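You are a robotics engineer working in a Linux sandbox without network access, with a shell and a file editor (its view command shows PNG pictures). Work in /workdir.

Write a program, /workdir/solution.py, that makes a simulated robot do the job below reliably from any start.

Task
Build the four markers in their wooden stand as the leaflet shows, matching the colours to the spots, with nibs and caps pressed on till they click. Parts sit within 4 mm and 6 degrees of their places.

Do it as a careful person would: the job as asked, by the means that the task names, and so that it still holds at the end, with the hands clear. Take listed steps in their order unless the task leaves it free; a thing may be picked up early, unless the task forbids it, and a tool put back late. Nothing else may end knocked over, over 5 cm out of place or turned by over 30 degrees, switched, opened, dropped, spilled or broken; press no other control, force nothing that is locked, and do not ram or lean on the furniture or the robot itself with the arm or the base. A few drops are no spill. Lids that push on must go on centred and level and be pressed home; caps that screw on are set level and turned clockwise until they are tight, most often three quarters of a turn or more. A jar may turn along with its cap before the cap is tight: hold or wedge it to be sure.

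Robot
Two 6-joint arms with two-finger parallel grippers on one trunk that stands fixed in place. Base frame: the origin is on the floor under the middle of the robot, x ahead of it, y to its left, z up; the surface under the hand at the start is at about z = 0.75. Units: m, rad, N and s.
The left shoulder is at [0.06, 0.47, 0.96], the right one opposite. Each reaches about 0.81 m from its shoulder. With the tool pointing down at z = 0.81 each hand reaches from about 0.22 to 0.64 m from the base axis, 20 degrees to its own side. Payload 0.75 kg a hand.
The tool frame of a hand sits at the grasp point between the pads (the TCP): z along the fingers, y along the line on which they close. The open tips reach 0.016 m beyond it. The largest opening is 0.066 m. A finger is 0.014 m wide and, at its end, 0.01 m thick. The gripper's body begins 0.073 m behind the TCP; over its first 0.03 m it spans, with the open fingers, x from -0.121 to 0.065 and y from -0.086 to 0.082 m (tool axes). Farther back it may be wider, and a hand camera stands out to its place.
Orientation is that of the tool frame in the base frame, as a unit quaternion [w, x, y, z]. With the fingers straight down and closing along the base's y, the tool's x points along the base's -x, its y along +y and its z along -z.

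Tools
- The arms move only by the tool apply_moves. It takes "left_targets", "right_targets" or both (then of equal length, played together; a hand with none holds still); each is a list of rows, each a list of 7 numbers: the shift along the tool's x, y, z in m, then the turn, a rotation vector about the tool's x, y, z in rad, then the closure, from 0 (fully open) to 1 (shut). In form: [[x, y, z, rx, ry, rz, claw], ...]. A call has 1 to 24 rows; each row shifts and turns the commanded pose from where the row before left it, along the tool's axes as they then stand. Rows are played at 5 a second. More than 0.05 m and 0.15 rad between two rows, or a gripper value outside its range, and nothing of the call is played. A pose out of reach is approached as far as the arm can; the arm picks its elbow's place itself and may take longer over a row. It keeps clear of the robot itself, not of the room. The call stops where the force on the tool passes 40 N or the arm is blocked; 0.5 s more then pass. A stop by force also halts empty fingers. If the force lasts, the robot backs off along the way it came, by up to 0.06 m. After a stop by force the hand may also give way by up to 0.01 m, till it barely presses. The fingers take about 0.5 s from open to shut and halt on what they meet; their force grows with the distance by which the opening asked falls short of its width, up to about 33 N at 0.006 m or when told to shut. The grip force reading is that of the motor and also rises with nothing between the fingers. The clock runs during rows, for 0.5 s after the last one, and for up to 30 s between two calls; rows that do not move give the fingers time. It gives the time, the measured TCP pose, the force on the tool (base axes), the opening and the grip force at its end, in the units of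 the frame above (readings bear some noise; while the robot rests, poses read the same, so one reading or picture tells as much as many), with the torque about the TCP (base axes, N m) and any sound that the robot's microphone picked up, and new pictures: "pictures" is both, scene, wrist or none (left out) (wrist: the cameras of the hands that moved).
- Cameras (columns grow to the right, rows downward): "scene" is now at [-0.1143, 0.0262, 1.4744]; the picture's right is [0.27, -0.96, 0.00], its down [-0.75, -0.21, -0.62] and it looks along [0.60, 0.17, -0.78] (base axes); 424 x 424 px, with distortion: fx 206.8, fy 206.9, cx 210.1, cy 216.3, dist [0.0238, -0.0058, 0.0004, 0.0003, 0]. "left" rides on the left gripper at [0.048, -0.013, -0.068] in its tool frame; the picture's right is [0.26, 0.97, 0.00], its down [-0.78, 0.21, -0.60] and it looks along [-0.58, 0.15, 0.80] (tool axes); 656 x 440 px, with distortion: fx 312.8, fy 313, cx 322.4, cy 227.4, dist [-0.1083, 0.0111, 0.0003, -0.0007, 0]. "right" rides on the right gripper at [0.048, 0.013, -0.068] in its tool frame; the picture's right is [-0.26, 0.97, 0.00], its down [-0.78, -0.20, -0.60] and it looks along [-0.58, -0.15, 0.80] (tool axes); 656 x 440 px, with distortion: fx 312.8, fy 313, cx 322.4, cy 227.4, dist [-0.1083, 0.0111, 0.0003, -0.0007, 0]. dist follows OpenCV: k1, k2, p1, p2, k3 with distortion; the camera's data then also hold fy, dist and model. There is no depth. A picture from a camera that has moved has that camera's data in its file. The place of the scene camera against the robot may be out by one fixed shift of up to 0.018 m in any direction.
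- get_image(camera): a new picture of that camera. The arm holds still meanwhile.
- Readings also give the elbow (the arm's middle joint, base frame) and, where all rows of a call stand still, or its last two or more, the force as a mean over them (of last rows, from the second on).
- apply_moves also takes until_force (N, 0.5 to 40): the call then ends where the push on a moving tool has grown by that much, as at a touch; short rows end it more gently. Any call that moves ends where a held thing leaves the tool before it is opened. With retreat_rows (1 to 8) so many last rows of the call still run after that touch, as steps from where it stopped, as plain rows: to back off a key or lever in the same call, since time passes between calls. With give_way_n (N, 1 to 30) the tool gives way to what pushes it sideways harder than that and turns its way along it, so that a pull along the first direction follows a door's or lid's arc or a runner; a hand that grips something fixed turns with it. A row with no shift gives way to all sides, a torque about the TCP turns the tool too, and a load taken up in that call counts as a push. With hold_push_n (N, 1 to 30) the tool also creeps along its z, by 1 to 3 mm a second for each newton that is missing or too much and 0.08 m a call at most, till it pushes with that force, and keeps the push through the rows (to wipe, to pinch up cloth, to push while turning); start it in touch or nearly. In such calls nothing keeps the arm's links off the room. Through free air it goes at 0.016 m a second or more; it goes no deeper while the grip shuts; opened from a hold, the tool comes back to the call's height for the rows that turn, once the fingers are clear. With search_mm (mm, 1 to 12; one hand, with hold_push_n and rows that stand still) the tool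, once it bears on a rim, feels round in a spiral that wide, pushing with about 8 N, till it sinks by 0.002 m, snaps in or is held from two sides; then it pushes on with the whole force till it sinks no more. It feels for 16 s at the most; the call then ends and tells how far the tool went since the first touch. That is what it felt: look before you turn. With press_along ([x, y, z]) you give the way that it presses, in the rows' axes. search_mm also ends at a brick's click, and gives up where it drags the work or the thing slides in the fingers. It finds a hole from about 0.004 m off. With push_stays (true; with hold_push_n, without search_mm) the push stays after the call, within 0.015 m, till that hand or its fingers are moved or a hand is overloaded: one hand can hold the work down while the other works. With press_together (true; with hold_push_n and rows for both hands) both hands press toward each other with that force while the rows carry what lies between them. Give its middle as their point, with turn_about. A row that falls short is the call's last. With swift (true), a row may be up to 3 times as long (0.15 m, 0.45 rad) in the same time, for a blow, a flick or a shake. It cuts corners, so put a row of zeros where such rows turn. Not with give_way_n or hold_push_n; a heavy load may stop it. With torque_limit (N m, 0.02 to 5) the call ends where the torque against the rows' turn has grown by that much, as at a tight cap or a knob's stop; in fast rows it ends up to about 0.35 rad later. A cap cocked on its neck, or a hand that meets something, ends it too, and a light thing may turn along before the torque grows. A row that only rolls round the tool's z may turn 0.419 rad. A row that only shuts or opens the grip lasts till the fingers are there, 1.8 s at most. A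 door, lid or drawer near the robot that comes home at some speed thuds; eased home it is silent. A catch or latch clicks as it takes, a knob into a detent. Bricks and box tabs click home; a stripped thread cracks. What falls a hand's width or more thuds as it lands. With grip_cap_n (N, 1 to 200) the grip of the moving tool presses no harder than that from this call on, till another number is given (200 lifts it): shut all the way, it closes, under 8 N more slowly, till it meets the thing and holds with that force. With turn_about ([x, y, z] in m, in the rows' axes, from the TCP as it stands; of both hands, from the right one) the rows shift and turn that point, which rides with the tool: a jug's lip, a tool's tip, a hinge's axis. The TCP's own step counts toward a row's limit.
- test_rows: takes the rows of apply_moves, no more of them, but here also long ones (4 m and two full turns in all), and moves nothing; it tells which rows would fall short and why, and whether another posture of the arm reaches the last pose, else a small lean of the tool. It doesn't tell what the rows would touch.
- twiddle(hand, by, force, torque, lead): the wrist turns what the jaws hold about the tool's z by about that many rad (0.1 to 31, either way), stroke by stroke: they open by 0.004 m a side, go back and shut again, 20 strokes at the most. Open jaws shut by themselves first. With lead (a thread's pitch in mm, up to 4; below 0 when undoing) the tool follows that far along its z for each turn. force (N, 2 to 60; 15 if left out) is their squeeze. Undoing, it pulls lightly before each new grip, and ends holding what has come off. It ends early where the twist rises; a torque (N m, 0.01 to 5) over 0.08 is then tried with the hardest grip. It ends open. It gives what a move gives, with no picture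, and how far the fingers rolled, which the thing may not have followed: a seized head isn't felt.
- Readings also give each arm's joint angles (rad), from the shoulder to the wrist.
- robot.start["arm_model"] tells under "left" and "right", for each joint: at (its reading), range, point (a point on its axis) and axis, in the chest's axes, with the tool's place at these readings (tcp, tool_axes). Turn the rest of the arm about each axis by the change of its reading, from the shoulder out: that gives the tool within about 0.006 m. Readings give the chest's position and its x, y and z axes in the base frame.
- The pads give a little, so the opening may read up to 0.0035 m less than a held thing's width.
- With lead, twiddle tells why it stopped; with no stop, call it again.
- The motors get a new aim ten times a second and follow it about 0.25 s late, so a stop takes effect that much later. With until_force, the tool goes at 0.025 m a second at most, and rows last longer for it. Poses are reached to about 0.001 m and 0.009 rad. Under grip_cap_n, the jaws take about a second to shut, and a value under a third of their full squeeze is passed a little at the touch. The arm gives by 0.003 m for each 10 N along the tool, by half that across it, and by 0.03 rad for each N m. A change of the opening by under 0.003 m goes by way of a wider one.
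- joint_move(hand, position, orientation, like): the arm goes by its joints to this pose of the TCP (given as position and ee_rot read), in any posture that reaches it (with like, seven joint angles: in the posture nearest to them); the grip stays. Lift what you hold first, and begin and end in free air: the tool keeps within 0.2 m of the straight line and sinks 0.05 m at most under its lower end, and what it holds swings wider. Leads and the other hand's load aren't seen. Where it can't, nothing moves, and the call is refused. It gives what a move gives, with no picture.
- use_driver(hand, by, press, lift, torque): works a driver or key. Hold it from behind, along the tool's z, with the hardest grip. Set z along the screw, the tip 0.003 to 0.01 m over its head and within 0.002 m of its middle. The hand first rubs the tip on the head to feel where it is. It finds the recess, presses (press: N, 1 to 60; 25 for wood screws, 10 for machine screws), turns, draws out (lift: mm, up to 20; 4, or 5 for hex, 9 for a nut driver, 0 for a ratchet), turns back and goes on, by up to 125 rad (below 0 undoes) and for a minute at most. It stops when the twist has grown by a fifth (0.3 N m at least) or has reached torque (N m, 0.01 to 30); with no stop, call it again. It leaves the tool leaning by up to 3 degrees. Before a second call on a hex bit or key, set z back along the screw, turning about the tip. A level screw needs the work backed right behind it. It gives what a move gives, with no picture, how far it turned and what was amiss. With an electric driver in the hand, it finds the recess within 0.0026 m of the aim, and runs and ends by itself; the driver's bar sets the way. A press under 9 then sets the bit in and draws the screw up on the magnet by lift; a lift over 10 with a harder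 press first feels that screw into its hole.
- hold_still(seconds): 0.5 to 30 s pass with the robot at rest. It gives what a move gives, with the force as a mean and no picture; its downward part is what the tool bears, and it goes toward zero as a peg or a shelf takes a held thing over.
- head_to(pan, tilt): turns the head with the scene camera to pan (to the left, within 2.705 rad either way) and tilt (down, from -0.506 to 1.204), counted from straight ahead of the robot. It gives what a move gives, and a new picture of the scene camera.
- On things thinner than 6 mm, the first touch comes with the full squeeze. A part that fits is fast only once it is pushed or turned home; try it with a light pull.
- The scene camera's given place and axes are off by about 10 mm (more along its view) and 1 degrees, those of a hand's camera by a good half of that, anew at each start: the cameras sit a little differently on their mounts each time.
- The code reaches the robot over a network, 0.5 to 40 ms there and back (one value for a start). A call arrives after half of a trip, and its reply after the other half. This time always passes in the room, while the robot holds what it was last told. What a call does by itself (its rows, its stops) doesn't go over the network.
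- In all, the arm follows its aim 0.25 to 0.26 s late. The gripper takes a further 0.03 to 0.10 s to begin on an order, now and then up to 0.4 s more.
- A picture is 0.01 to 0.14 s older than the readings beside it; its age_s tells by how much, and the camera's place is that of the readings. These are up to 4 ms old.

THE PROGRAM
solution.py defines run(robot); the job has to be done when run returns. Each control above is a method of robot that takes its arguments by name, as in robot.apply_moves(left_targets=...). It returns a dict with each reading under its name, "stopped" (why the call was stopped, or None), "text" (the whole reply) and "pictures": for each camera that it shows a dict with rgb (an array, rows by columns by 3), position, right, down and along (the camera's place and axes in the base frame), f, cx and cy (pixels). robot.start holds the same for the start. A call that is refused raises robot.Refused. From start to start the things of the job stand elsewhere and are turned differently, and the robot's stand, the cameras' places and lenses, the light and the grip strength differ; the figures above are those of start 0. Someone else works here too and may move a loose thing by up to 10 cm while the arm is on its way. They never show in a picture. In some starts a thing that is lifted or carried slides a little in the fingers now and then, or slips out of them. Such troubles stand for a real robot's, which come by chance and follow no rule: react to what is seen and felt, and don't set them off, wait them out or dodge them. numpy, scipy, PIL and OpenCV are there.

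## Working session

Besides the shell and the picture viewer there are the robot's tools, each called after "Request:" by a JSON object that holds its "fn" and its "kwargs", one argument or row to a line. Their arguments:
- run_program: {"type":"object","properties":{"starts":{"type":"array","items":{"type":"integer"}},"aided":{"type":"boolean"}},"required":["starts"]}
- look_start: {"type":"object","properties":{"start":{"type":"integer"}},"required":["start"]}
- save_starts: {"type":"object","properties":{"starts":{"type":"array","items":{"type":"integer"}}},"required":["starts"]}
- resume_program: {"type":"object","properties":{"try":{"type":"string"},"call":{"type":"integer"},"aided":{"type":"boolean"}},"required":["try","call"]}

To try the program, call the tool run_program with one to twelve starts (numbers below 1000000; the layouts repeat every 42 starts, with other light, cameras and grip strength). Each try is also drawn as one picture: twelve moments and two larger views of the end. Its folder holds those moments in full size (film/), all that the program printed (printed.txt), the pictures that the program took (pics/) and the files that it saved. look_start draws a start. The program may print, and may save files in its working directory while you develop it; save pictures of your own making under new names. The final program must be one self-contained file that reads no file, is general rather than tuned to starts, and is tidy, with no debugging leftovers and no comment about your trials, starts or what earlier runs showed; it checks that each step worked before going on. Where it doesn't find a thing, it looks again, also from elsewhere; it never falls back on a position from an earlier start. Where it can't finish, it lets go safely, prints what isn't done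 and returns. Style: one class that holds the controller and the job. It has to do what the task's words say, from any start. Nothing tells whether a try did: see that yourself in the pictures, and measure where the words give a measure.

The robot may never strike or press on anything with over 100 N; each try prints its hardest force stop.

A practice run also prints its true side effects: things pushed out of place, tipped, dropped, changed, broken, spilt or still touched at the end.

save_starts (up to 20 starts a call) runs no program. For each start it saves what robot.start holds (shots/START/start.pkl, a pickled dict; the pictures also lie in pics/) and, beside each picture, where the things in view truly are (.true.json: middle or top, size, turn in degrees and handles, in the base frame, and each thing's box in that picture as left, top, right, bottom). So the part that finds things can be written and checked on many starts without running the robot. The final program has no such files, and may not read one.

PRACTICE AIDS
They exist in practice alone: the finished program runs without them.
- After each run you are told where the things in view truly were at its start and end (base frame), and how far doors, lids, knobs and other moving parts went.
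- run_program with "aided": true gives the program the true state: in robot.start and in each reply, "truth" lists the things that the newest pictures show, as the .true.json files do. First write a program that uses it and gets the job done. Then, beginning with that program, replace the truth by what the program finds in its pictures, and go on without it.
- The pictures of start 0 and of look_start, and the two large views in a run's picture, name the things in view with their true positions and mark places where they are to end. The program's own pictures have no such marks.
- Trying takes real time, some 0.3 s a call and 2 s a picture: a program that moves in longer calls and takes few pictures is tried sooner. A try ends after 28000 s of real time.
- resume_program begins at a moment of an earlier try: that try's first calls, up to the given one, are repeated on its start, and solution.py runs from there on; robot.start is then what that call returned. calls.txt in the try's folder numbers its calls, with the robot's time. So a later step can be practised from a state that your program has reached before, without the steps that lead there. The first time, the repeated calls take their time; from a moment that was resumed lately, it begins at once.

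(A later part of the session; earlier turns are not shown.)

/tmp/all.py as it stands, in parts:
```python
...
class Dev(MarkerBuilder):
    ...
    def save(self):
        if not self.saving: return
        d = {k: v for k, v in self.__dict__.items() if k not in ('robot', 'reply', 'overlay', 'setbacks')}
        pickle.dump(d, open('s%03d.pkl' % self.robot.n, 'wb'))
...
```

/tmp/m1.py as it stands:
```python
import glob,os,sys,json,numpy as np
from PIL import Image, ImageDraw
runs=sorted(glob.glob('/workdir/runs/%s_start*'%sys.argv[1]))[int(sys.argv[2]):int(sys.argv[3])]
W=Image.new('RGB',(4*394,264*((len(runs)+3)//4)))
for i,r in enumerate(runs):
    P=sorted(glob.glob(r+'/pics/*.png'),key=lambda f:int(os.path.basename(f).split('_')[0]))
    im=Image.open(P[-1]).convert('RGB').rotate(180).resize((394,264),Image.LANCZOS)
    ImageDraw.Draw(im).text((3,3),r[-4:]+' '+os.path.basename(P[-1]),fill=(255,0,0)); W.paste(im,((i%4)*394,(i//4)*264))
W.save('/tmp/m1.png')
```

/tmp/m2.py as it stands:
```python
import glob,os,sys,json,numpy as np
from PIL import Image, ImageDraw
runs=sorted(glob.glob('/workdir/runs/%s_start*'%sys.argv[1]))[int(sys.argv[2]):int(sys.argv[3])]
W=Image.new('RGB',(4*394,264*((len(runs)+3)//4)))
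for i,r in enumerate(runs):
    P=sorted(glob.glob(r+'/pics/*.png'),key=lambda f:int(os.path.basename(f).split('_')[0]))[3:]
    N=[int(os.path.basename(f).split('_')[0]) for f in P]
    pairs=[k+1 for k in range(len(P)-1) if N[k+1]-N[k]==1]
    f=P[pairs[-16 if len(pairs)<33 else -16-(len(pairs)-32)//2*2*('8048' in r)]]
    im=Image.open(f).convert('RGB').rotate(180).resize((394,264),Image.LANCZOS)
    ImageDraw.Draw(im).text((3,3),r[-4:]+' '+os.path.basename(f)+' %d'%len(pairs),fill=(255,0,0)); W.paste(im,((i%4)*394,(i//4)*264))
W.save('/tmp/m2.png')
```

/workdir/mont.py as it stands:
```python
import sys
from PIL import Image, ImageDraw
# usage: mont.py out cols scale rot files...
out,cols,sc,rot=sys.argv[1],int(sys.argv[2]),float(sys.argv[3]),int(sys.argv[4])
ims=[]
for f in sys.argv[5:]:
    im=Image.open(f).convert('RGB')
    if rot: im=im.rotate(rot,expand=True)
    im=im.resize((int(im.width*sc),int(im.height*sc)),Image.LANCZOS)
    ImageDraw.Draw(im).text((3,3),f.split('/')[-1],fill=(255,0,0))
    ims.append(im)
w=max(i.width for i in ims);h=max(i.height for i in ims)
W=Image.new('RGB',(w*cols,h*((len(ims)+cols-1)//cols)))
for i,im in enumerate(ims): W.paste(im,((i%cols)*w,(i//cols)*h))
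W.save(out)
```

Request:
{"fn": "run_program", "kwargs": {
  "starts": [92402,93960,95518,97075,98632,100187,101744,103300,104856,106413,107970,109525]
}}

```text
start 92402: the program ran to its end; ended at 1029 s after 683 calls; force stops 0; side effects: none; picture: runs/064_start92402/film.png
truly, at the start (base frame, m): marker stand middle [0.5, 0.107, 0.768], turned 166.0 degrees; orange marker barrel middle [0.462, 0.375, 0.775], turned -90.0 degrees; orange ink cartridge middle [0.52, -0.055, 0.802], turned -90.0 degrees; purple marker barrel middle [0.462, 0.475, 0.775], turned -90.0 degrees; purple ink cartridge middle [0.52, -0.155, 0.802], turned -90.0 degrees; green marker barrel middle [0.466, 0.329, 0.775], turned -87.0 degrees; green ink cartridge middle [0.52, -0.005, 0.802], turned -90.0 degrees; blue marker barrel middle [0.462, 0.411, 0.775], turned -89.0 degrees; blue ink cartridge middle [0.52, -0.105, 0.802], turned -90.0 degrees; marker nib middle [0.46, -0.005, 0.797], turned -90.0 degrees; orange round cap middle [0.4, -0.155, 0.789], turned -90.0 degrees; marker nib middle [0.46, -0.055, 0.797], turned -90.0 degrees; purple round cap middle [0.4, -0.105, 0.789], turned -90.0 degrees; marker nib middle [0.46, -0.105, 0.797], turned -90.0 degrees; green round cap middle [0.4, -0.055, 0.789], turned -90.0 degrees; marker nib middle [0.46, -0.155, 0.797], turned -90.0 degrees
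truly, at the end (base frame, m): marker stand middle [0.499, 0.106, 0.768], turned 166.0 degrees; orange marker barrel middle [0.576, 0.08, 0.802], turned 166.0 degrees; purple marker barrel middle [0.524, 0.092, 0.802], turned -104.0 degrees; green marker barrel middle [0.472, 0.106, 0.802], turned -104.0 degrees; blue marker barrel middle [0.419, 0.119, 0.802], turned -104.0 degrees; marker nib middle [0.576, 0.08, 0.865], turned -105.0 degrees; orange round cap middle [0.576, 0.08, 0.883], turned -75.0 degrees; marker nib middle [0.524, 0.092, 0.865], turned -60.0 degrees; purple round cap middle [0.524, 0.092, 0.883], turned -116.0 degrees; marker nib middle [0.472, 0.106, 0.865], turned -150.0 degrees; green round cap middle [0.472, 0.106, 0.883], turned -29.0 degrees; marker nib middle [0.419, 0.119, 0.865], turned -122.0 degrees; blue round cap middle [0.419, 0.119, 0.883], turned -93.0 degrees; wooden pumpkin middle [0.41, 0.63, 0.775], turned -90.0 degrees; crimper frame middle [0.433, -0.535, 0.803], turned -90.0 degrees; wooden pumpkin middle [0.41, 0.69, 0.775], turned -90.0 degrees

start 93960: the program ran to its end; ended at 1099 s after 737 calls; force stops 0; side effects: none; picture: runs/064_start93960/film.png
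truly, at the start (base frame, m): marker stand middle [0.561, 0.089, 0.768], turned 165.0 degrees; orange marker barrel middle [0.51, 0.328, 0.775], turned -83.0 degrees; orange ink cartridge middle [0.57, -0.105, 0.802], turned -90.0 degrees; purple marker barrel middle [0.512, 0.425, 0.775], turned -90.0 degrees; purple ink cartridge middle [0.57, -0.205, 0.802], turned -90.0 degrees; green marker barrel middle [0.512, 0.275, 0.775], turned -90.0 degrees; green ink cartridge middle [0.57, -0.055, 0.802], turned -90.0 degrees; blue marker barrel middle [0.512, 0.375, 0.775], turned -90.0 degrees; blue ink cartridge middle [0.57, -0.155, 0.802], turned -90.0 degrees; marker nib middle [0.51, -0.055, 0.797], turned -90.0 degrees; orange round cap middle [0.45, -0.205, 0.789], turned -90.0 degrees; marker nib middle [0.51, -0.105, 0.797], turned -90.0 degrees; purple round cap middle [0.45, -0.155, 0.789], turned -90.0 degrees; marker nib middle [0.51, -0.155, 0.797], turned -90.0 degrees; green round cap middle [0.45, -0.105, 0.789], turned -90.0 degrees; marker nib middle [0.51, -0.205, 0.797], turned -90.0 degrees
truly, at the end (base frame, m): marker stand middle [0.563, 0.088, 0.768], turned 164.0 degrees; orange marker barrel middle [0.639, 0.059, 0.802], turned -105.0 degrees; purple marker barrel middle [0.587, 0.074, 0.802], turned -106.0 degrees; green marker barrel middle [0.535, 0.088, 0.802], turned -106.0 degrees; blue marker barrel middle [0.483, 0.103, 0.802], turned -106.0 degrees; marker nib middle [0.639, 0.059, 0.865], turned -76.0 degrees; orange round cap middle [0.639, 0.059, 0.883], turned -166.0 degrees; marker nib middle [0.535, 0.088, 0.865], turned -138.0 degrees; purple round cap middle [0.587, 0.074, 0.883], turned -77.0 degrees; marker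 nib middle [0.587, 0.074, 0.865], turned -153.0 degrees; green round cap middle [0.535, 0.088, 0.883], turned -151.0 degrees; marker nib middle [0.483, 0.103, 0.865], turned -136.0 degrees; blue round cap middle [0.483, 0.103, 0.883], turned -60.0 degrees; wooden pumpkin middle [0.46, 0.58, 0.775], turned -90.0 degrees; wooden pumpkin middle [0.46, 0.64, 0.775], turned -90.0 degrees; crimper frame middle [0.483, -0.585, 0.803], turned -90.0 degrees

start 95518: the program ran to its end; ended at 1055 s after 700 calls; force stops 0; side effects: none; picture: runs/064_start95518/film.png
truly, at the start (base frame, m): marker stand middle [0.344, 0.059, 0.768], turned 45.0 degrees; orange marker barrel middle [0.312, 0.275, 0.775], turned -90.0 degrees; orange ink cartridge middle [0.37, -0.155, 0.802], turned -90.0 degrees; purple marker barrel middle [0.308, 0.375, 0.775], turned -90.0 degrees; purple ink cartridge middle [0.37, -0.255, 0.802], turned -90.0 degrees; green marker barrel middle [0.306, 0.215, 0.775], turned -89.0 degrees; green ink cartridge middle [0.37, -0.105, 0.802], turned -90.0 degrees; blue marker barrel middle [0.309, 0.332, 0.775], turned -88.0 degrees; blue ink cartridge middle [0.37, -0.205, 0.802], turned -90.0 degrees; marker nib middle [0.31, -0.105, 0.797], turned -90.0 degrees; orange round cap middle [0.25, -0.255, 0.789], turned -90.0 degrees; marker nib middle [0.31, -0.155, 0.797], turned -90.0 degrees; purple round cap middle [0.25, -0.205, 0.789], turned -90.0 degrees; marker nib middle [0.31, -0.205, 0.797], turned -90.0 degrees; green round cap middle [0.25, -0.155, 0.789], turned -90.0 degrees; marker nib middle [0.31, -0.255, 0.797], turned -90.0 degrees
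truly, at the end (base frame, m): marker stand middle [0.343, 0.059, 0.768], turned 45.0 degrees; orange marker barrel middle [0.281, 0.007, 0.802], turned 135.0 degrees; purple marker barrel middle [0.319, 0.045, 0.802], turned -135.0 degrees; green marker barrel middle [0.357, 0.083, 0.802], turned -135.0 degrees; blue marker barrel middle [0.395, 0.121, 0.802], turned -135.0 degrees; marker nib middle [0.319, 0.045, 0.865], turned 151.0 degrees; orange round cap middle [0.281, 0.007, 0.883], turned 60.0 degrees; marker nib middle [0.395, 0.121, 0.865], turned 135.0 degrees; purple round cap middle [0.319, 0.045, 0.883], turned 45.0 degrees; marker nib middle [0.357, 0.083, 0.865], turned 135.0 degrees; green round cap middle [0.357, 0.083, 0.883], turned 15.0 degrees; marker nib middle [0.281, 0.007, 0.865], turned 90.0 degrees; blue round cap middle [0.395, 0.121, 0.883], turned -46.0 degrees; plywood moon middle [0.434, 0.56, 0.815], turned -90.0 degrees; forked tree middle [0.392, 0.602, 0.809], turned -90.0 degrees; tall tree middle [0.392, 0.516, 0.809], turned -90.0 degrees
Setback: the nib did not go in

start 97075: the program ran to its end; ended at 961 s after 651 calls; force stops 0; side effects: none; picture: runs/064_start97075/film.png
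truly, at the start (base frame, m): marker stand middle [0.446, 0.103, 0.768], turned -27.0 degrees; orange marker barrel middle [0.413, 0.324, 0.775], turned -86.0 degrees; orange ink cartridge middle [0.47, -0.105, 0.802], turned -90.0 degrees; purple marker barrel middle [0.413, 0.414, 0.775], turned -91.0 degrees; purple ink cartridge middle [0.47, -0.205, 0.802], turned -90.0 degrees; green marker barrel middle [0.417, 0.266, 0.775], turned -87.0 degrees; green ink cartridge middle [0.47, -0.055, 0.802], turned -90.0 degrees; blue marker barrel middle [0.412, 0.375, 0.775], turned -90.0 degrees; blue ink cartridge middle [0.47, -0.155, 0.802], turned -90.0 degrees; marker nib middle [0.41, -0.055, 0.797], turned -90.0 degrees; orange round cap middle [0.35, -0.205, 0.789], turned -90.0 degrees; marker nib middle [0.41, -0.105, 0.797], turned -90.0 degrees; purple round cap middle [0.35, -0.155, 0.789], turned -90.0 degrees; marker nib middle [0.41, -0.155, 0.797], turned -90.0 degrees; green round cap middle [0.35, -0.105, 0.789], turned -90.0 degrees; marker nib middle [0.41, -0.205, 0.797], turned -90.0 degrees
truly, at the end (base frame, m): marker stand middle [0.449, 0.097, 0.768], turned -29.0 degrees; orange marker barrel middle [0.382, 0.143, 0.802], turned -119.0 degrees; purple marker barrel middle [0.429, 0.117, 0.802], turned -119.0 degrees; green marker barrel middle [0.476, 0.091, 0.802], turned -119.0 degrees; blue marker barrel middle [0.524, 0.065, 0.802], turned -119.0 degrees; marker nib middle [0.524, 0.065, 0.865], turned -60.0 degrees; orange round cap middle [0.382, 0.143, 0.883], turned 166.0 degrees; marker nib middle [0.476, 0.091, 0.865], turned -60.0 degrees; purple round cap middle [0.429, 0.117, 0.883], turned 166.0 degrees; marker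 nib middle [0.429, 0.117, 0.865], turned -165.0 degrees; green round cap middle [0.476, 0.091, 0.883], turned -74.0 degrees; marker nib middle [0.382, 0.143, 0.865], turned -179.0 degrees; blue round cap middle [0.524, 0.065, 0.883], turned -59.0 degrees; wooden pumpkin middle [0.36, 0.58, 0.775], turned -90.0 degrees; wooden pumpkin middle [0.36, 0.64, 0.775], turned -90.0 degrees; plywood bat middle [0.408, 0.572, 0.772], turned -90.0 degrees

start 98632: the program ran to its end; ended at 954 s after 649 calls; force stops 0; side effects: none; picture: runs/064_start98632/film.png
truly, at the start (base frame, m): marker stand middle [0.391, 0.121, 0.768], turned 52.0 degrees; orange marker barrel middle [0.357, 0.336, 0.775], turned -94.0 degrees; orange ink cartridge middle [0.42, -0.105, 0.802], turned -90.0 degrees; purple marker barrel middle [0.362, 0.425, 0.775], turned -90.0 degrees; purple ink cartridge middle [0.42, -0.205, 0.802], turned -90.0 degrees; green marker barrel middle [0.357, 0.269, 0.775], turned -88.0 degrees; green ink cartridge middle [0.42, -0.055, 0.802], turned -90.0 degrees; blue marker barrel middle [0.361, 0.382, 0.775], turned -84.0 degrees; blue ink cartridge middle [0.42, -0.155, 0.802], turned -90.0 degrees; marker nib middle [0.36, -0.055, 0.797], turned -90.0 degrees; orange round cap middle [0.3, -0.205, 0.789], turned -90.0 degrees; marker nib middle [0.36, -0.105, 0.797], turned -90.0 degrees; purple round cap middle [0.3, -0.155, 0.789], turned -90.0 degrees; marker nib middle [0.36, -0.155, 0.797], turned -90.0 degrees; green round cap middle [0.3, -0.105, 0.789], turned -90.0 degrees; marker nib middle [0.36, -0.205, 0.797], turned -90.0 degrees
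truly, at the end (base frame, m): marker stand middle [0.391, 0.121, 0.768], turned 52.0 degrees; orange marker barrel middle [0.335, 0.062, 0.802], turned -128.0 degrees; purple marker barrel middle [0.369, 0.104, 0.802], turned -128.0 degrees; green marker barrel middle [0.402, 0.147, 0.802], turned -128.0 degrees; blue marker barrel middle [0.436, 0.189, 0.802], turned -128.0 degrees; marker nib middle [0.436, 0.189, 0.865], turned -84.0 degrees; orange round cap middle [0.335, 0.062, 0.883], turned 51.0 degrees; marker nib middle [0.402, 0.147, 0.865], turned 49.0 degrees; purple round cap middle [0.369, 0.104, 0.883], turned -40.0 degrees; marker nib middle [0.369, 0.104, 0.865], turned 139.0 degrees; green round cap middle [0.402, 0.147, 0.883], turned -69.0 degrees; marker nib middle [0.335, 0.062, 0.865], turned 155.0 degrees; blue round cap middle [0.436, 0.189, 0.883], turned -69.0 degrees; wooden pumpkin middle [0.31, 0.58, 0.775], turned -90.0 degrees; plywood bat middle [0.358, 0.572, 0.772], turned -90.0 degrees; plywood ghost middle [0.4, 0.57, 0.788], turned -90.0 degrees

start 100187: the program ran to its end; ended at 978 s after 647 calls; force stops 0; side effects: none; picture: runs/064_start100187/film.png
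truly, at the start (base frame, m): marker stand middle [0.428, 0.047, 0.768], turned -47.0 degrees; orange marker barrel middle [0.412, 0.275, 0.775], turned -90.0 degrees; orange ink cartridge middle [0.47, -0.155, 0.802], turned -90.0 degrees; purple marker barrel middle [0.405, 0.369, 0.775], turned -87.0 degrees; purple ink cartridge middle [0.47, -0.255, 0.802], turned -90.0 degrees; green marker barrel middle [0.409, 0.235, 0.775], turned -90.0 degrees; green ink cartridge middle [0.47, -0.105, 0.802], turned -90.0 degrees; blue marker barrel middle [0.408, 0.314, 0.775], turned -95.0 degrees; blue ink cartridge middle [0.47, -0.205, 0.802], turned -90.0 degrees; marker nib middle [0.41, -0.105, 0.797], turned -90.0 degrees; orange round cap middle [0.35, -0.255, 0.789], turned -90.0 degrees; marker nib middle [0.41, -0.155, 0.797], turned -90.0 degrees; purple round cap middle [0.35, -0.205, 0.789], turned -90.0 degrees; marker nib middle [0.41, -0.205, 0.797], turned -90.0 degrees; green round cap middle [0.35, -0.155, 0.789], turned -90.0 degrees; marker nib middle [0.41, -0.255, 0.797], turned -90.0 degrees
truly, at the end (base frame, m): marker stand middle [0.429, 0.047, 0.768], turned -47.0 degrees; orange marker barrel middle [0.379, 0.111, 0.802], turned -137.0 degrees; purple marker barrel middle [0.416, 0.072, 0.802], turned -137.0 degrees; green marker barrel middle [0.453, 0.033, 0.802], turned -137.0 degrees; blue marker barrel middle [0.49, -0.006, 0.802], turned -137.0 degrees; marker nib middle [0.379, 0.111, 0.865], turned -151.0 degrees; orange round cap middle [0.379, 0.111, 0.883], turned 165.0 degrees; marker nib middle [0.416, 0.072, 0.865], turned -167.0 degrees; purple round cap middle [0.416, 0.072, 0.883], turned 74.0 degrees; marker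 nib middle [0.49, -0.006, 0.865], turned 178.0 degrees; green round cap middle [0.453, 0.033, 0.883], turned 61.0 degrees; marker nib middle [0.453, 0.033, 0.865], turned 149.0 degrees; blue round cap middle [0.49, -0.006, 0.883], turned 13.0 degrees; wooden pumpkin middle [0.36, 0.53, 0.775], turned -90.0 degrees; wooden pumpkin middle [0.36, 0.59, 0.775], turned -90.0 degrees; plywood gravestone middle [0.408, 0.602, 0.779], turned -90.0 degrees

start 101744: the program ran to its end; ended at 974 s after 654 calls; force stops 0; side effects: none; picture: runs/064_start101744/film.png
truly, at the start (base frame, m): marker stand middle [0.496, 0.016, 0.768], turned -63.0 degrees; orange marker barrel middle [0.412, 0.229, 0.775], turned -90.0 degrees; orange ink cartridge middle [0.47, -0.205, 0.802], turned -90.0 degrees; purple marker barrel middle [0.409, 0.323, 0.775], turned -76.0 degrees; purple ink cartridge middle [0.47, -0.305, 0.802], turned -90.0 degrees; green marker barrel middle [0.405, 0.175, 0.775], turned -94.0 degrees; green ink cartridge middle [0.47, -0.155, 0.802], turned -90.0 degrees; blue marker barrel middle [0.406, 0.273, 0.775], turned -94.0 degrees; blue ink cartridge middle [0.47, -0.255, 0.802], turned -90.0 degrees; marker nib middle [0.41, -0.155, 0.797], turned -90.0 degrees; orange round cap middle [0.35, -0.305, 0.789], turned -90.0 degrees; marker nib middle [0.41, -0.205, 0.797], turned -90.0 degrees; purple round cap middle [0.35, -0.255, 0.789], turned -90.0 degrees; marker nib middle [0.41, -0.255, 0.797], turned -90.0 degrees; green round cap middle [0.35, -0.205, 0.789], turned -90.0 degrees; marker nib middle [0.41, -0.305, 0.797], turned -90.0 degrees
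truly, at the end (base frame, m): marker stand middle [0.499, 0.016, 0.768], turned -63.0 degrees; orange marker barrel middle [0.469, 0.092, 0.802], turned -153.0 degrees; purple marker barrel middle [0.493, 0.044, 0.802], turned -153.0 degrees; green marker barrel middle [0.518, -0.004, 0.802], turned -153.0 degrees; blue marker barrel middle [0.542, -0.052, 0.802], turned -153.0 degrees; orange round cap middle [0.469, 0.092, 0.883], turned -60.0 degrees; purple round cap middle [0.493, 0.044, 0.883], turned -79.0 degrees; green round cap middle [0.518, -0.004, 0.883], turned 57.0 degrees; marker nib middle [0.469, 0.092, 0.865], turned 86.0 degrees; blue round cap middle [0.542, -0.052, 0.883], turned 43.0 degrees; wooden pumpkin middle [0.36, 0.54, 0.775], turned -90.0 degrees; wooden pumpkin middle [0.36, 0.48, 0.775], turned -90.0 degrees; plywood gravestone middle [0.408, 0.552, 0.779], turned -90.0 degrees; bearing cap middle [0.355, -0.55, 0.759], turned -90.0 degrees; bearing cap middle [0.355, -0.495, 0.759], turned -90.0 degrees; plywood bat middle [0.408, 0.472, 0.772], turned -90.0 degrees

start 103300: the program ran to its end; ended at 949 s after 637 calls; force stops 0; side effects: none; picture: runs/064_start103300/film.png
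truly, at the start (base frame, m): marker stand middle [0.482, 0.161, 0.768], turned 148.0 degrees; orange marker barrel middle [0.458, 0.361, 0.775], turned -89.0 degrees; orange ink cartridge middle [0.52, -0.055, 0.802], turned -90.0 degrees; purple marker barrel middle [0.46, 0.484, 0.775], turned -94.0 degrees; purple ink cartridge middle [0.52, -0.155, 0.802], turned -90.0 degrees; green marker barrel middle [0.462, 0.325, 0.775], turned -90.0 degrees; green ink cartridge middle [0.52, -0.005, 0.802], turned -90.0 degrees; blue marker barrel middle [0.461, 0.431, 0.775], turned -89.0 degrees; blue ink cartridge middle [0.52, -0.105, 0.802], turned -90.0 degrees; marker nib middle [0.46, -0.005, 0.797], turned -90.0 degrees; orange round cap middle [0.4, -0.155, 0.789], turned -90.0 degrees; marker nib middle [0.46, -0.055, 0.797], turned -90.0 degrees; purple round cap middle [0.4, -0.105, 0.789], turned -90.0 degrees; marker nib middle [0.46, -0.105, 0.797], turned -90.0 degrees; green round cap middle [0.4, -0.055, 0.789], turned -90.0 degrees; marker nib middle [0.46, -0.155, 0.797], turned -90.0 degrees
truly, at the end (base frame, m): marker stand middle [0.483, 0.159, 0.768], turned 148.0 degrees; orange marker barrel middle [0.547, 0.11, 0.802], turned -122.0 degrees; purple marker barrel middle [0.502, 0.139, 0.802], turned -122.0 degrees; green marker barrel middle [0.456, 0.167, 0.802], turned -122.0 degrees; blue marker barrel middle [0.411, 0.196, 0.802], turned -121.0 degrees; orange round cap middle [0.547, 0.11, 0.883], turned -79.0 degrees; marker nib middle [0.502, 0.139, 0.865], turned -62.0 degrees; purple round cap middle [0.502, 0.139, 0.883], turned -137.0 degrees; marker nib middle [0.411, 0.196, 0.865], turned 179.0 degrees; green round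 cap middle [0.456, 0.167, 0.883], turned -77.0 degrees; marker nib middle [0.456, 0.167, 0.865], turned -107.0 degrees; blue round cap middle [0.411, 0.196, 0.883], turned -61.0 degrees; wooden pumpkin middle [0.41, 0.63, 0.775], turned -90.0 degrees; crimper frame middle [0.433, -0.535, 0.803], turned -90.0 degrees; plywood bat middle [0.458, 0.622, 0.772], turned -90.0 degrees; wooden pumpkin middle [0.41, 0.69, 0.775], turned -90.0 degrees

start 104856: the program ran to its end; ended at 996 s after 662 calls; force stops 0; side effects: none; picture: runs/064_start104856/film.png
truly, at the start (base frame, m): marker stand middle [0.46, 0.121, 0.768], turned -10.0 degrees; orange marker barrel middle [0.458, 0.276, 0.775], turned -90.0 degrees; orange ink cartridge middle [0.52, -0.155, 0.802], turned -90.0 degrees; purple marker barrel middle [0.463, 0.375, 0.775], turned -81.0 degrees; purple ink cartridge middle [0.52, -0.255, 0.802], turned -90.0 degrees; green marker barrel middle [0.455, 0.221, 0.775], turned -91.0 degrees; green ink cartridge middle [0.52, -0.105, 0.802], turned -90.0 degrees; blue marker barrel middle [0.465, 0.314, 0.775], turned -92.0 degrees; blue ink cartridge middle [0.52, -0.205, 0.802], turned -90.0 degrees; marker nib middle [0.46, -0.105, 0.797], turned -90.0 degrees; orange round cap middle [0.4, -0.255, 0.789], turned -90.0 degrees; marker nib middle [0.46, -0.155, 0.797], turned -90.0 degrees; purple round cap middle [0.4, -0.205, 0.789], turned -90.0 degrees; marker nib middle [0.46, -0.205, 0.797], turned -90.0 degrees; green round cap middle [0.4, -0.155, 0.789], turned -90.0 degrees; marker nib middle [0.46, -0.255, 0.797], turned -90.0 degrees
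truly, at the end (base frame, m): marker stand middle [0.461, 0.121, 0.768], turned -10.0 degrees; orange marker barrel middle [0.383, 0.143, 0.802], turned -100.0 degrees; purple marker barrel middle [0.436, 0.133, 0.802], turned -100.0 degrees; green marker barrel middle [0.489, 0.124, 0.802], turned 170.0 degrees; blue marker barrel middle [0.542, 0.114, 0.802], turned -100.0 degrees; marker nib middle [0.542, 0.114, 0.865], turned -101.0 degrees; orange round cap middle [0.383, 0.143, 0.883], turned 171.0 degrees; marker nib middle [0.436, 0.133, 0.865], turned -146.0 degrees; purple round cap middle [0.436, 0.133, 0.883], turned 47.0 degrees; marker nib middle [0.489, 0.124, 0.865], turned -145.0 degrees; green round cap middle [0.489, 0.124, 0.883], turned 20.0 degrees; marker nib middle [0.383, 0.143, 0.865], turned -159.0 degrees; blue round cap middle [0.542, 0.114, 0.883], turned -71.0 degrees; wooden pumpkin middle [0.41, 0.53, 0.775], turned -90.0 degrees; wooden pumpkin middle [0.41, 0.59, 0.775], turned -90.0 degrees; bearing cap middle [0.405, -0.5, 0.759], turned -90.0 degrees

start 106413: the program ran to its end; ended at 1057 s after 720 calls; force stops 0; side effects: none; picture: runs/064_start106413/film.png
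truly, at the start (base frame, m): marker stand middle [0.46, 0.192, 0.768], turned 5.0 degrees; orange marker barrel middle [0.464, 0.333, 0.775], turned -86.0 degrees; orange ink cartridge middle [0.52, -0.105, 0.802], turned -90.0 degrees; purple marker barrel middle [0.459, 0.412, 0.775], turned -91.0 degrees; purple ink cartridge middle [0.52, -0.205, 0.802], turned -90.0 degrees; green marker barrel middle [0.455, 0.288, 0.775], turned -94.0 degrees; green ink cartridge middle [0.52, -0.055, 0.802], turned -90.0 degrees; blue marker barrel middle [0.462, 0.375, 0.775], turned -90.0 degrees; blue ink cartridge middle [0.52, -0.155, 0.802], turned -90.0 degrees; marker nib middle [0.46, -0.055, 0.797], turned -90.0 degrees; orange round cap middle [0.4, -0.205, 0.789], turned -90.0 degrees; marker nib middle [0.46, -0.105, 0.797], turned -90.0 degrees; purple round cap middle [0.4, -0.155, 0.789], turned -90.0 degrees; marker nib middle [0.46, -0.155, 0.797], turned -90.0 degrees; green round cap middle [0.4, -0.105, 0.789], turned -90.0 degrees; marker nib middle [0.46, -0.205, 0.797], turned -90.0 degrees
truly, at the end (base frame, m): marker stand middle [0.46, 0.192, 0.768], turned 5.0 degrees; orange marker barrel middle [0.379, 0.192, 0.802], turned -175.0 degrees; purple marker barrel middle [0.433, 0.197, 0.802], turned -85.0 degrees; green marker barrel middle [0.487, 0.202, 0.802], turned -175.0 degrees; blue marker barrel middle [0.541, 0.207, 0.802], turned -85.0 degrees; marker nib middle [0.541, 0.207, 0.865], turned -40.0 degrees; orange round cap middle [0.379, 0.192, 0.883], turned -69.0 degrees; marker nib middle [0.433, 0.197, 0.865], turned -145.0 degrees; purple round cap middle [0.433, 0.197, 0.883], turned -71.0 degrees; marker nib middle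 [0.487, 0.202, 0.865], turned -116.0 degrees; green round cap middle [0.487, 0.202, 0.883], turned -55.0 degrees; marker nib middle [0.379, 0.192, 0.865], turned -174.0 degrees; blue round cap middle [0.541, 0.207, 0.883], turned -42.0 degrees; wooden pumpkin middle [0.41, 0.58, 0.775], turned -90.0 degrees; wooden pumpkin middle [0.41, 0.64, 0.775], turned -90.0 degrees; crimper frame middle [0.433, -0.585, 0.803], turned -90.0 degrees

start 107970: the program ran to its end; ended at 1018 s after 669 calls; force stops 0; side effects: none; picture: runs/064_start107970/film.png
truly, at the start (base frame, m): marker stand middle [0.384, 0.057, 0.768], turned 100.0 degrees; orange marker barrel middle [0.359, 0.274, 0.775], turned -94.0 degrees; orange ink cartridge middle [0.42, -0.155, 0.802], turned -90.0 degrees; purple marker barrel middle [0.362, 0.371, 0.775], turned -93.0 degrees; purple ink cartridge middle [0.42, -0.255, 0.802], turned -90.0 degrees; green marker barrel middle [0.362, 0.225, 0.775], turned -90.0 degrees; green ink cartridge middle [0.42, -0.105, 0.802], turned -90.0 degrees; blue marker barrel middle [0.363, 0.321, 0.775], turned -82.0 degrees; blue ink cartridge middle [0.42, -0.205, 0.802], turned -90.0 degrees; marker nib middle [0.36, -0.105, 0.797], turned -90.0 degrees; orange round cap middle [0.3, -0.255, 0.789], turned -90.0 degrees; marker nib middle [0.36, -0.155, 0.797], turned -90.0 degrees; purple round cap middle [0.3, -0.205, 0.789], turned -90.0 degrees; marker nib middle [0.36, -0.205, 0.797], turned -90.0 degrees; green round cap middle [0.3, -0.155, 0.789], turned -90.0 degrees; marker nib middle [0.36, -0.255, 0.797], turned -90.0 degrees
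truly, at the end (base frame, m): marker stand middle [0.385, 0.053, 0.768], turned 100.0 degrees; orange marker barrel middle [0.393, -0.028, 0.802], turned -170.0 degrees; purple marker barrel middle [0.383, 0.026, 0.802], turned -170.0 degrees; green marker barrel middle [0.374, 0.079, 0.802], turned -170.0 degrees; blue marker barrel middle [0.364, 0.132, 0.802], turned -170.0 degrees; marker nib middle [0.393, -0.028, 0.865], turned -110.0 degrees; orange round cap middle [0.393, -0.028, 0.883], turned 71.0 degrees; marker nib middle [0.383, 0.026, 0.865], turned 168.0 degrees; purple round cap middle [0.383, 0.026, 0.883], turned 84.0 degrees; marker nib middle [0.364, 0.132, 0.865], turned 138.0 degrees; green round cap middle [0.374, 0.079, 0.883], turned 53.0 degrees; marker nib middle [0.374, 0.079, 0.865], turned 159.0 degrees; blue round cap middle [0.364, 0.132, 0.883], turned -44.0 degrees; wooden pumpkin middle [0.31, 0.59, 0.775], turned -90.0 degrees; wooden pumpkin middle [0.31, 0.53, 0.775], turned -90.0 degrees; plywood gravestone middle [0.358, 0.602, 0.779], turned -90.0 degrees

start 109525: the program ran to its end; ended at 1038 s after 678 calls; force stops 0; side effects: none; picture: runs/064_start109525/film.png
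truly, at the start (base frame, m): marker stand middle [0.363, 0.122, 0.768], turned 150.0 degrees; orange marker barrel middle [0.362, 0.325, 0.775], turned -90.0 degrees; orange ink cartridge middle [0.42, -0.105, 0.802], turned -90.0 degrees; purple marker barrel middle [0.362, 0.425, 0.775], turned -90.0 degrees; purple ink cartridge middle [0.42, -0.205, 0.802], turned -90.0 degrees; green marker barrel middle [0.364, 0.273, 0.775], turned -87.0 degrees; green ink cartridge middle [0.42, -0.055, 0.802], turned -90.0 degrees; blue marker barrel middle [0.363, 0.385, 0.775], turned -91.0 degrees; blue ink cartridge middle [0.42, -0.155, 0.802], turned -90.0 degrees; marker nib middle [0.36, -0.055, 0.797], turned -90.0 degrees; orange round cap middle [0.3, -0.205, 0.789], turned -90.0 degrees; marker nib middle [0.36, -0.105, 0.797], turned -90.0 degrees; purple round cap middle [0.3, -0.155, 0.789], turned -90.0 degrees; marker nib middle [0.36, -0.155, 0.797], turned -90.0 degrees; green round cap middle [0.3, -0.105, 0.789], turned -90.0 degrees; marker nib middle [0.36, -0.205, 0.797], turned -90.0 degrees
truly, at the end (base frame, m): marker stand middle [0.365, 0.118, 0.768], turned 151.0 degrees; orange marker barrel middle [0.432, 0.072, 0.802], turned -119.0 degrees; purple marker barrel middle [0.385, 0.098, 0.802], turned -119.0 degrees; green marker barrel middle [0.338, 0.125, 0.802], turned -120.0 degrees; blue marker barrel middle [0.291, 0.152, 0.802], turned 150.0 degrees; marker nib middle [0.432, 0.072, 0.865], turned -60.0 degrees; orange round cap middle [0.432, 0.072, 0.883], turned 120.0 degrees; purple round cap middle [0.385, 0.098, 0.883], turned -150.0 degrees; marker nib middle [0.338, 0.125, 0.865], turned 60.0 degrees; green round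 cap middle [0.338, 0.125, 0.883], turned -89.0 degrees; marker nib middle [0.385, 0.098, 0.865], turned 61.0 degrees; blue round cap middle [0.291, 0.152, 0.883], turned 47.0 degrees; wooden pumpkin middle [0.31, 0.58, 0.775], turned -90.0 degrees; plywood bat middle [0.358, 0.572, 0.772], turned -90.0 degrees; plywood ghost middle [0.4, 0.57, 0.788], turned -90.0 degrees; tall tree middle [0.442, 0.566, 0.809], turned -90.0 degrees
Setback: the fingers did not close on the green barrel
```

```bash
cd /workdir; sed -i 's/f=P\[pairs\[.*/f=P[pairs[-16-2*("95518" in r)]]/; s/r\[-4:\]/r.split("start")[1]/' /tmp/m2.py; sed -i 's/r\[-4:\]/r.split("start")[1]/' /tmp/m1.py; python /tmp/m2.py 064 0 12; python /tmp/m1.py 064 0 12; python - <<'E'
from PIL import Image
a,b=Image.open('/tmp/m2.png'),Image.open('/tmp/m1.png'); W=Image.new('RGB',(a.width,a.height*2)); W.paste(a,(0,0)); W.paste(b,(0,a.height)); W.save('/tmp/m4.png')
E
awk '{printf "%s", ($4=="get_image"? "["$1"]" : $4=="joint_move"?"j":"a")}' runs/064_start109525/calls.txt | cut -c90-560; ls runs/064_start109525/pics/*.png | xargs -n1 basename | sed -n '13,52p' | tr '\n' ' '
```

```text
6]ajjjjajja[66][67]a[69][70]a[72]aaaaaaa[80]jjajjjjaa[90]a[92]aaaa[97]ajjjjajja[107][108]a[110][111]a[113]aaaaaaa[121]jjajjjjaa[131]a[133]aaaaaaaaja[144]jja[148]jaa[152]a[154]aaaa[159]ajjjjjja[168][169]a[171][172]a[174]aaaaaaaaa[184]jjajjjjaa[194]a[196]aaaa[201]ajjjjajja[211][212]a[214][215]a[217]aaaaaaaa[226]jjajjjaa[235]a[237]aaaa[242]ajjja[248][249]a[251][252]a[254]aaaaaaaaaa[265]jjjjjaa[273]a[275]aaaa[280]ajjajja[288][289]a[291][292]a[294]aaaaaaaaaa[305]ajjjja[31
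060_left.png 062_left.png 069_left.png 081_left.png 082_right.png 085_left.png 086_right.png 088_right.png 098_right.png 111_left.png 113_left.png 119_left.png 130_left.png 131_right.png 134_left.png 135_right.png 137_right.png 146_right.png 158_left.png 160_left.png 173_left.png 177_left.png 182_left.png 184_left.png 190_left.png 200_left.png 201_right.png 203_left.png 204_right.png 206_right.png 217_right.png 229_left.png 231_left.png 236_left.png 247_left.png 248_right.png 250_left.png 251_right.png 254_right.png 263_right.png 
```

View /tmp/m4.png

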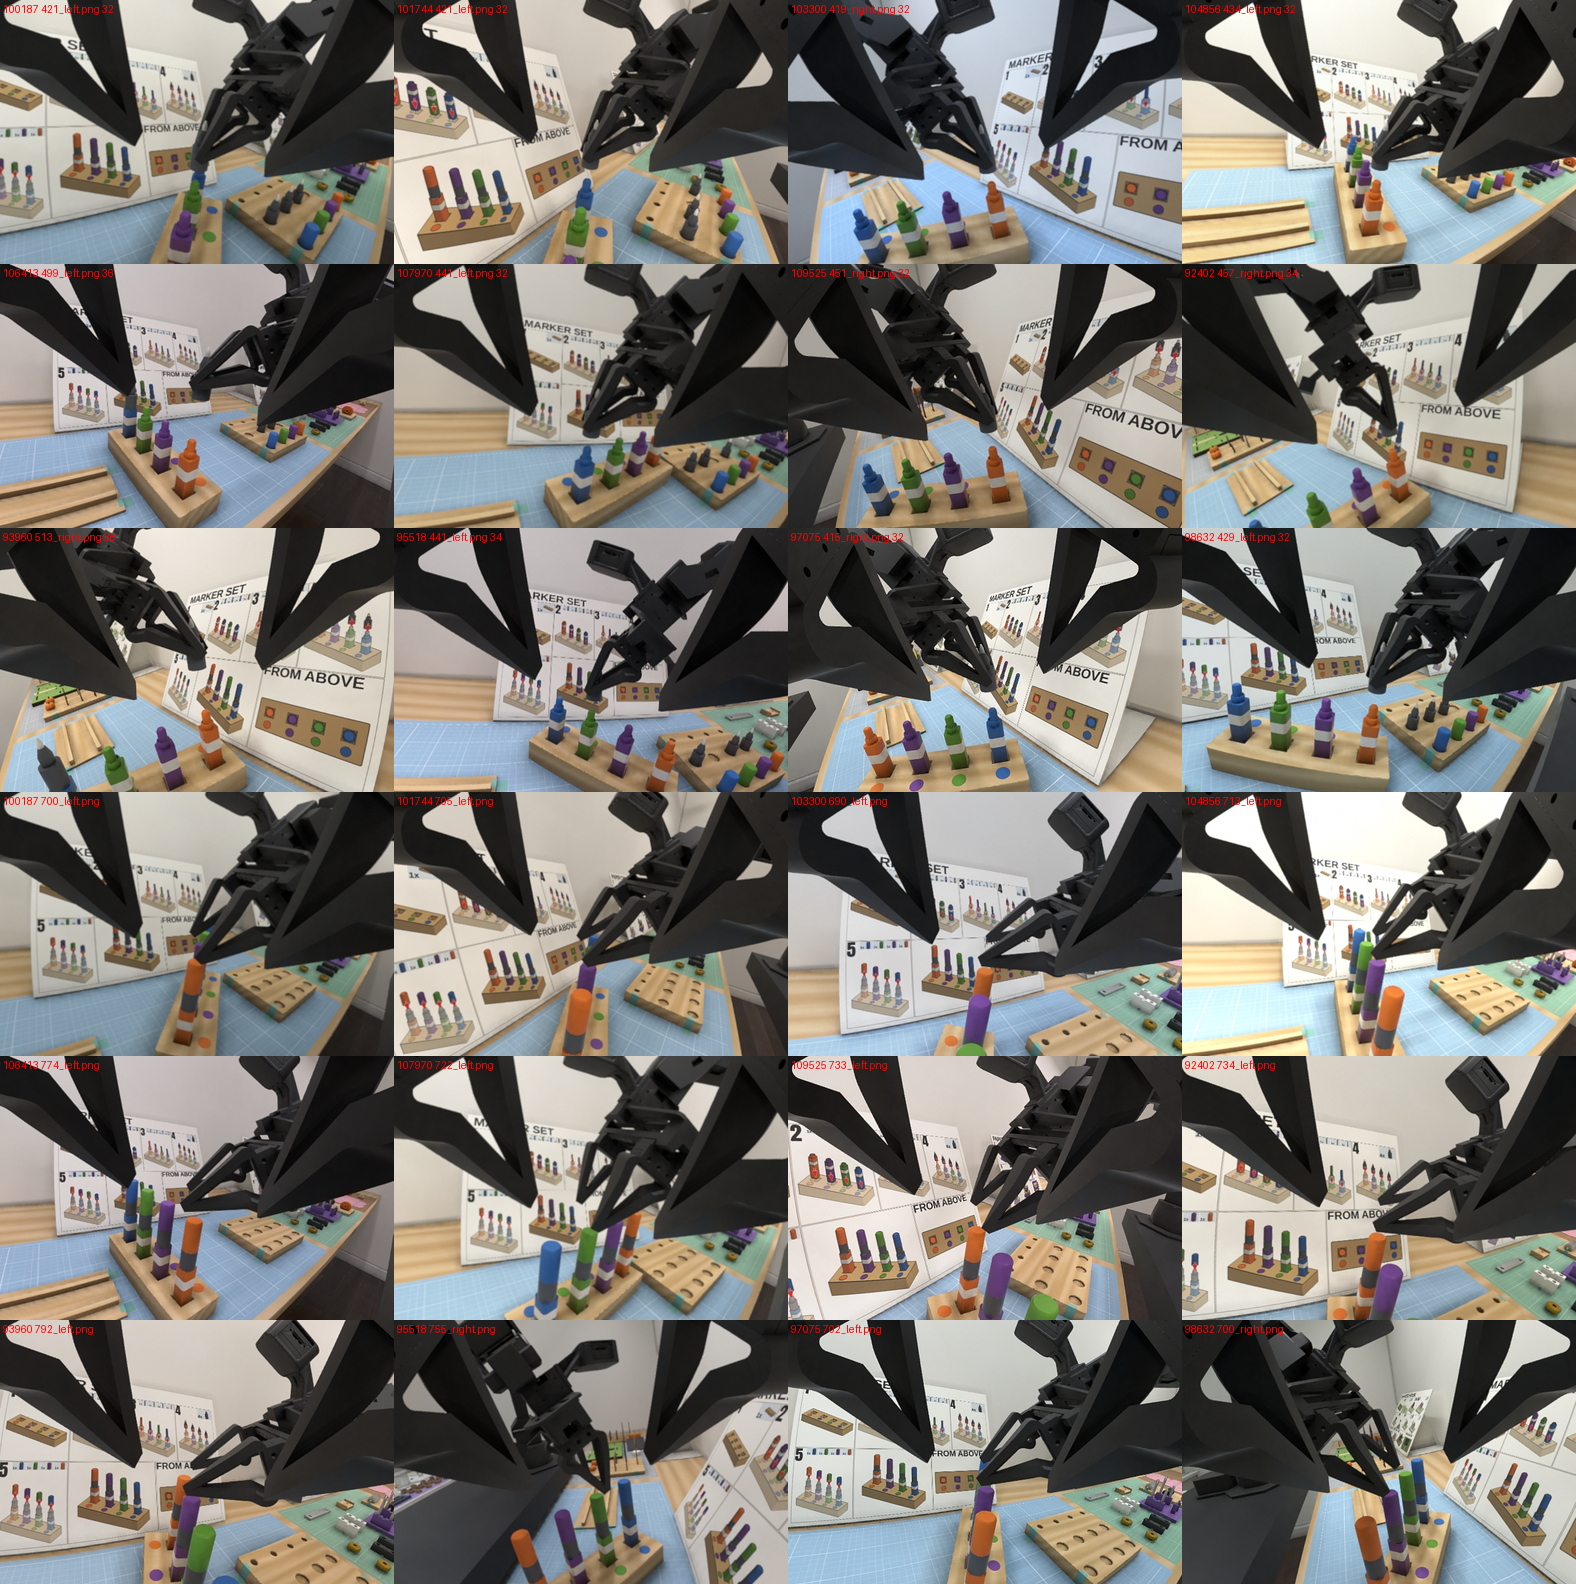

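```bash
cd /workdir/runs/064_start109525/pics; python /workdir/mont.py /tmp/m3.png 3 0.6 0 158_left.png 160_left.png 173_left.png 182_left.png 184_left.png 190_left.png
```

```text
(no output)
```

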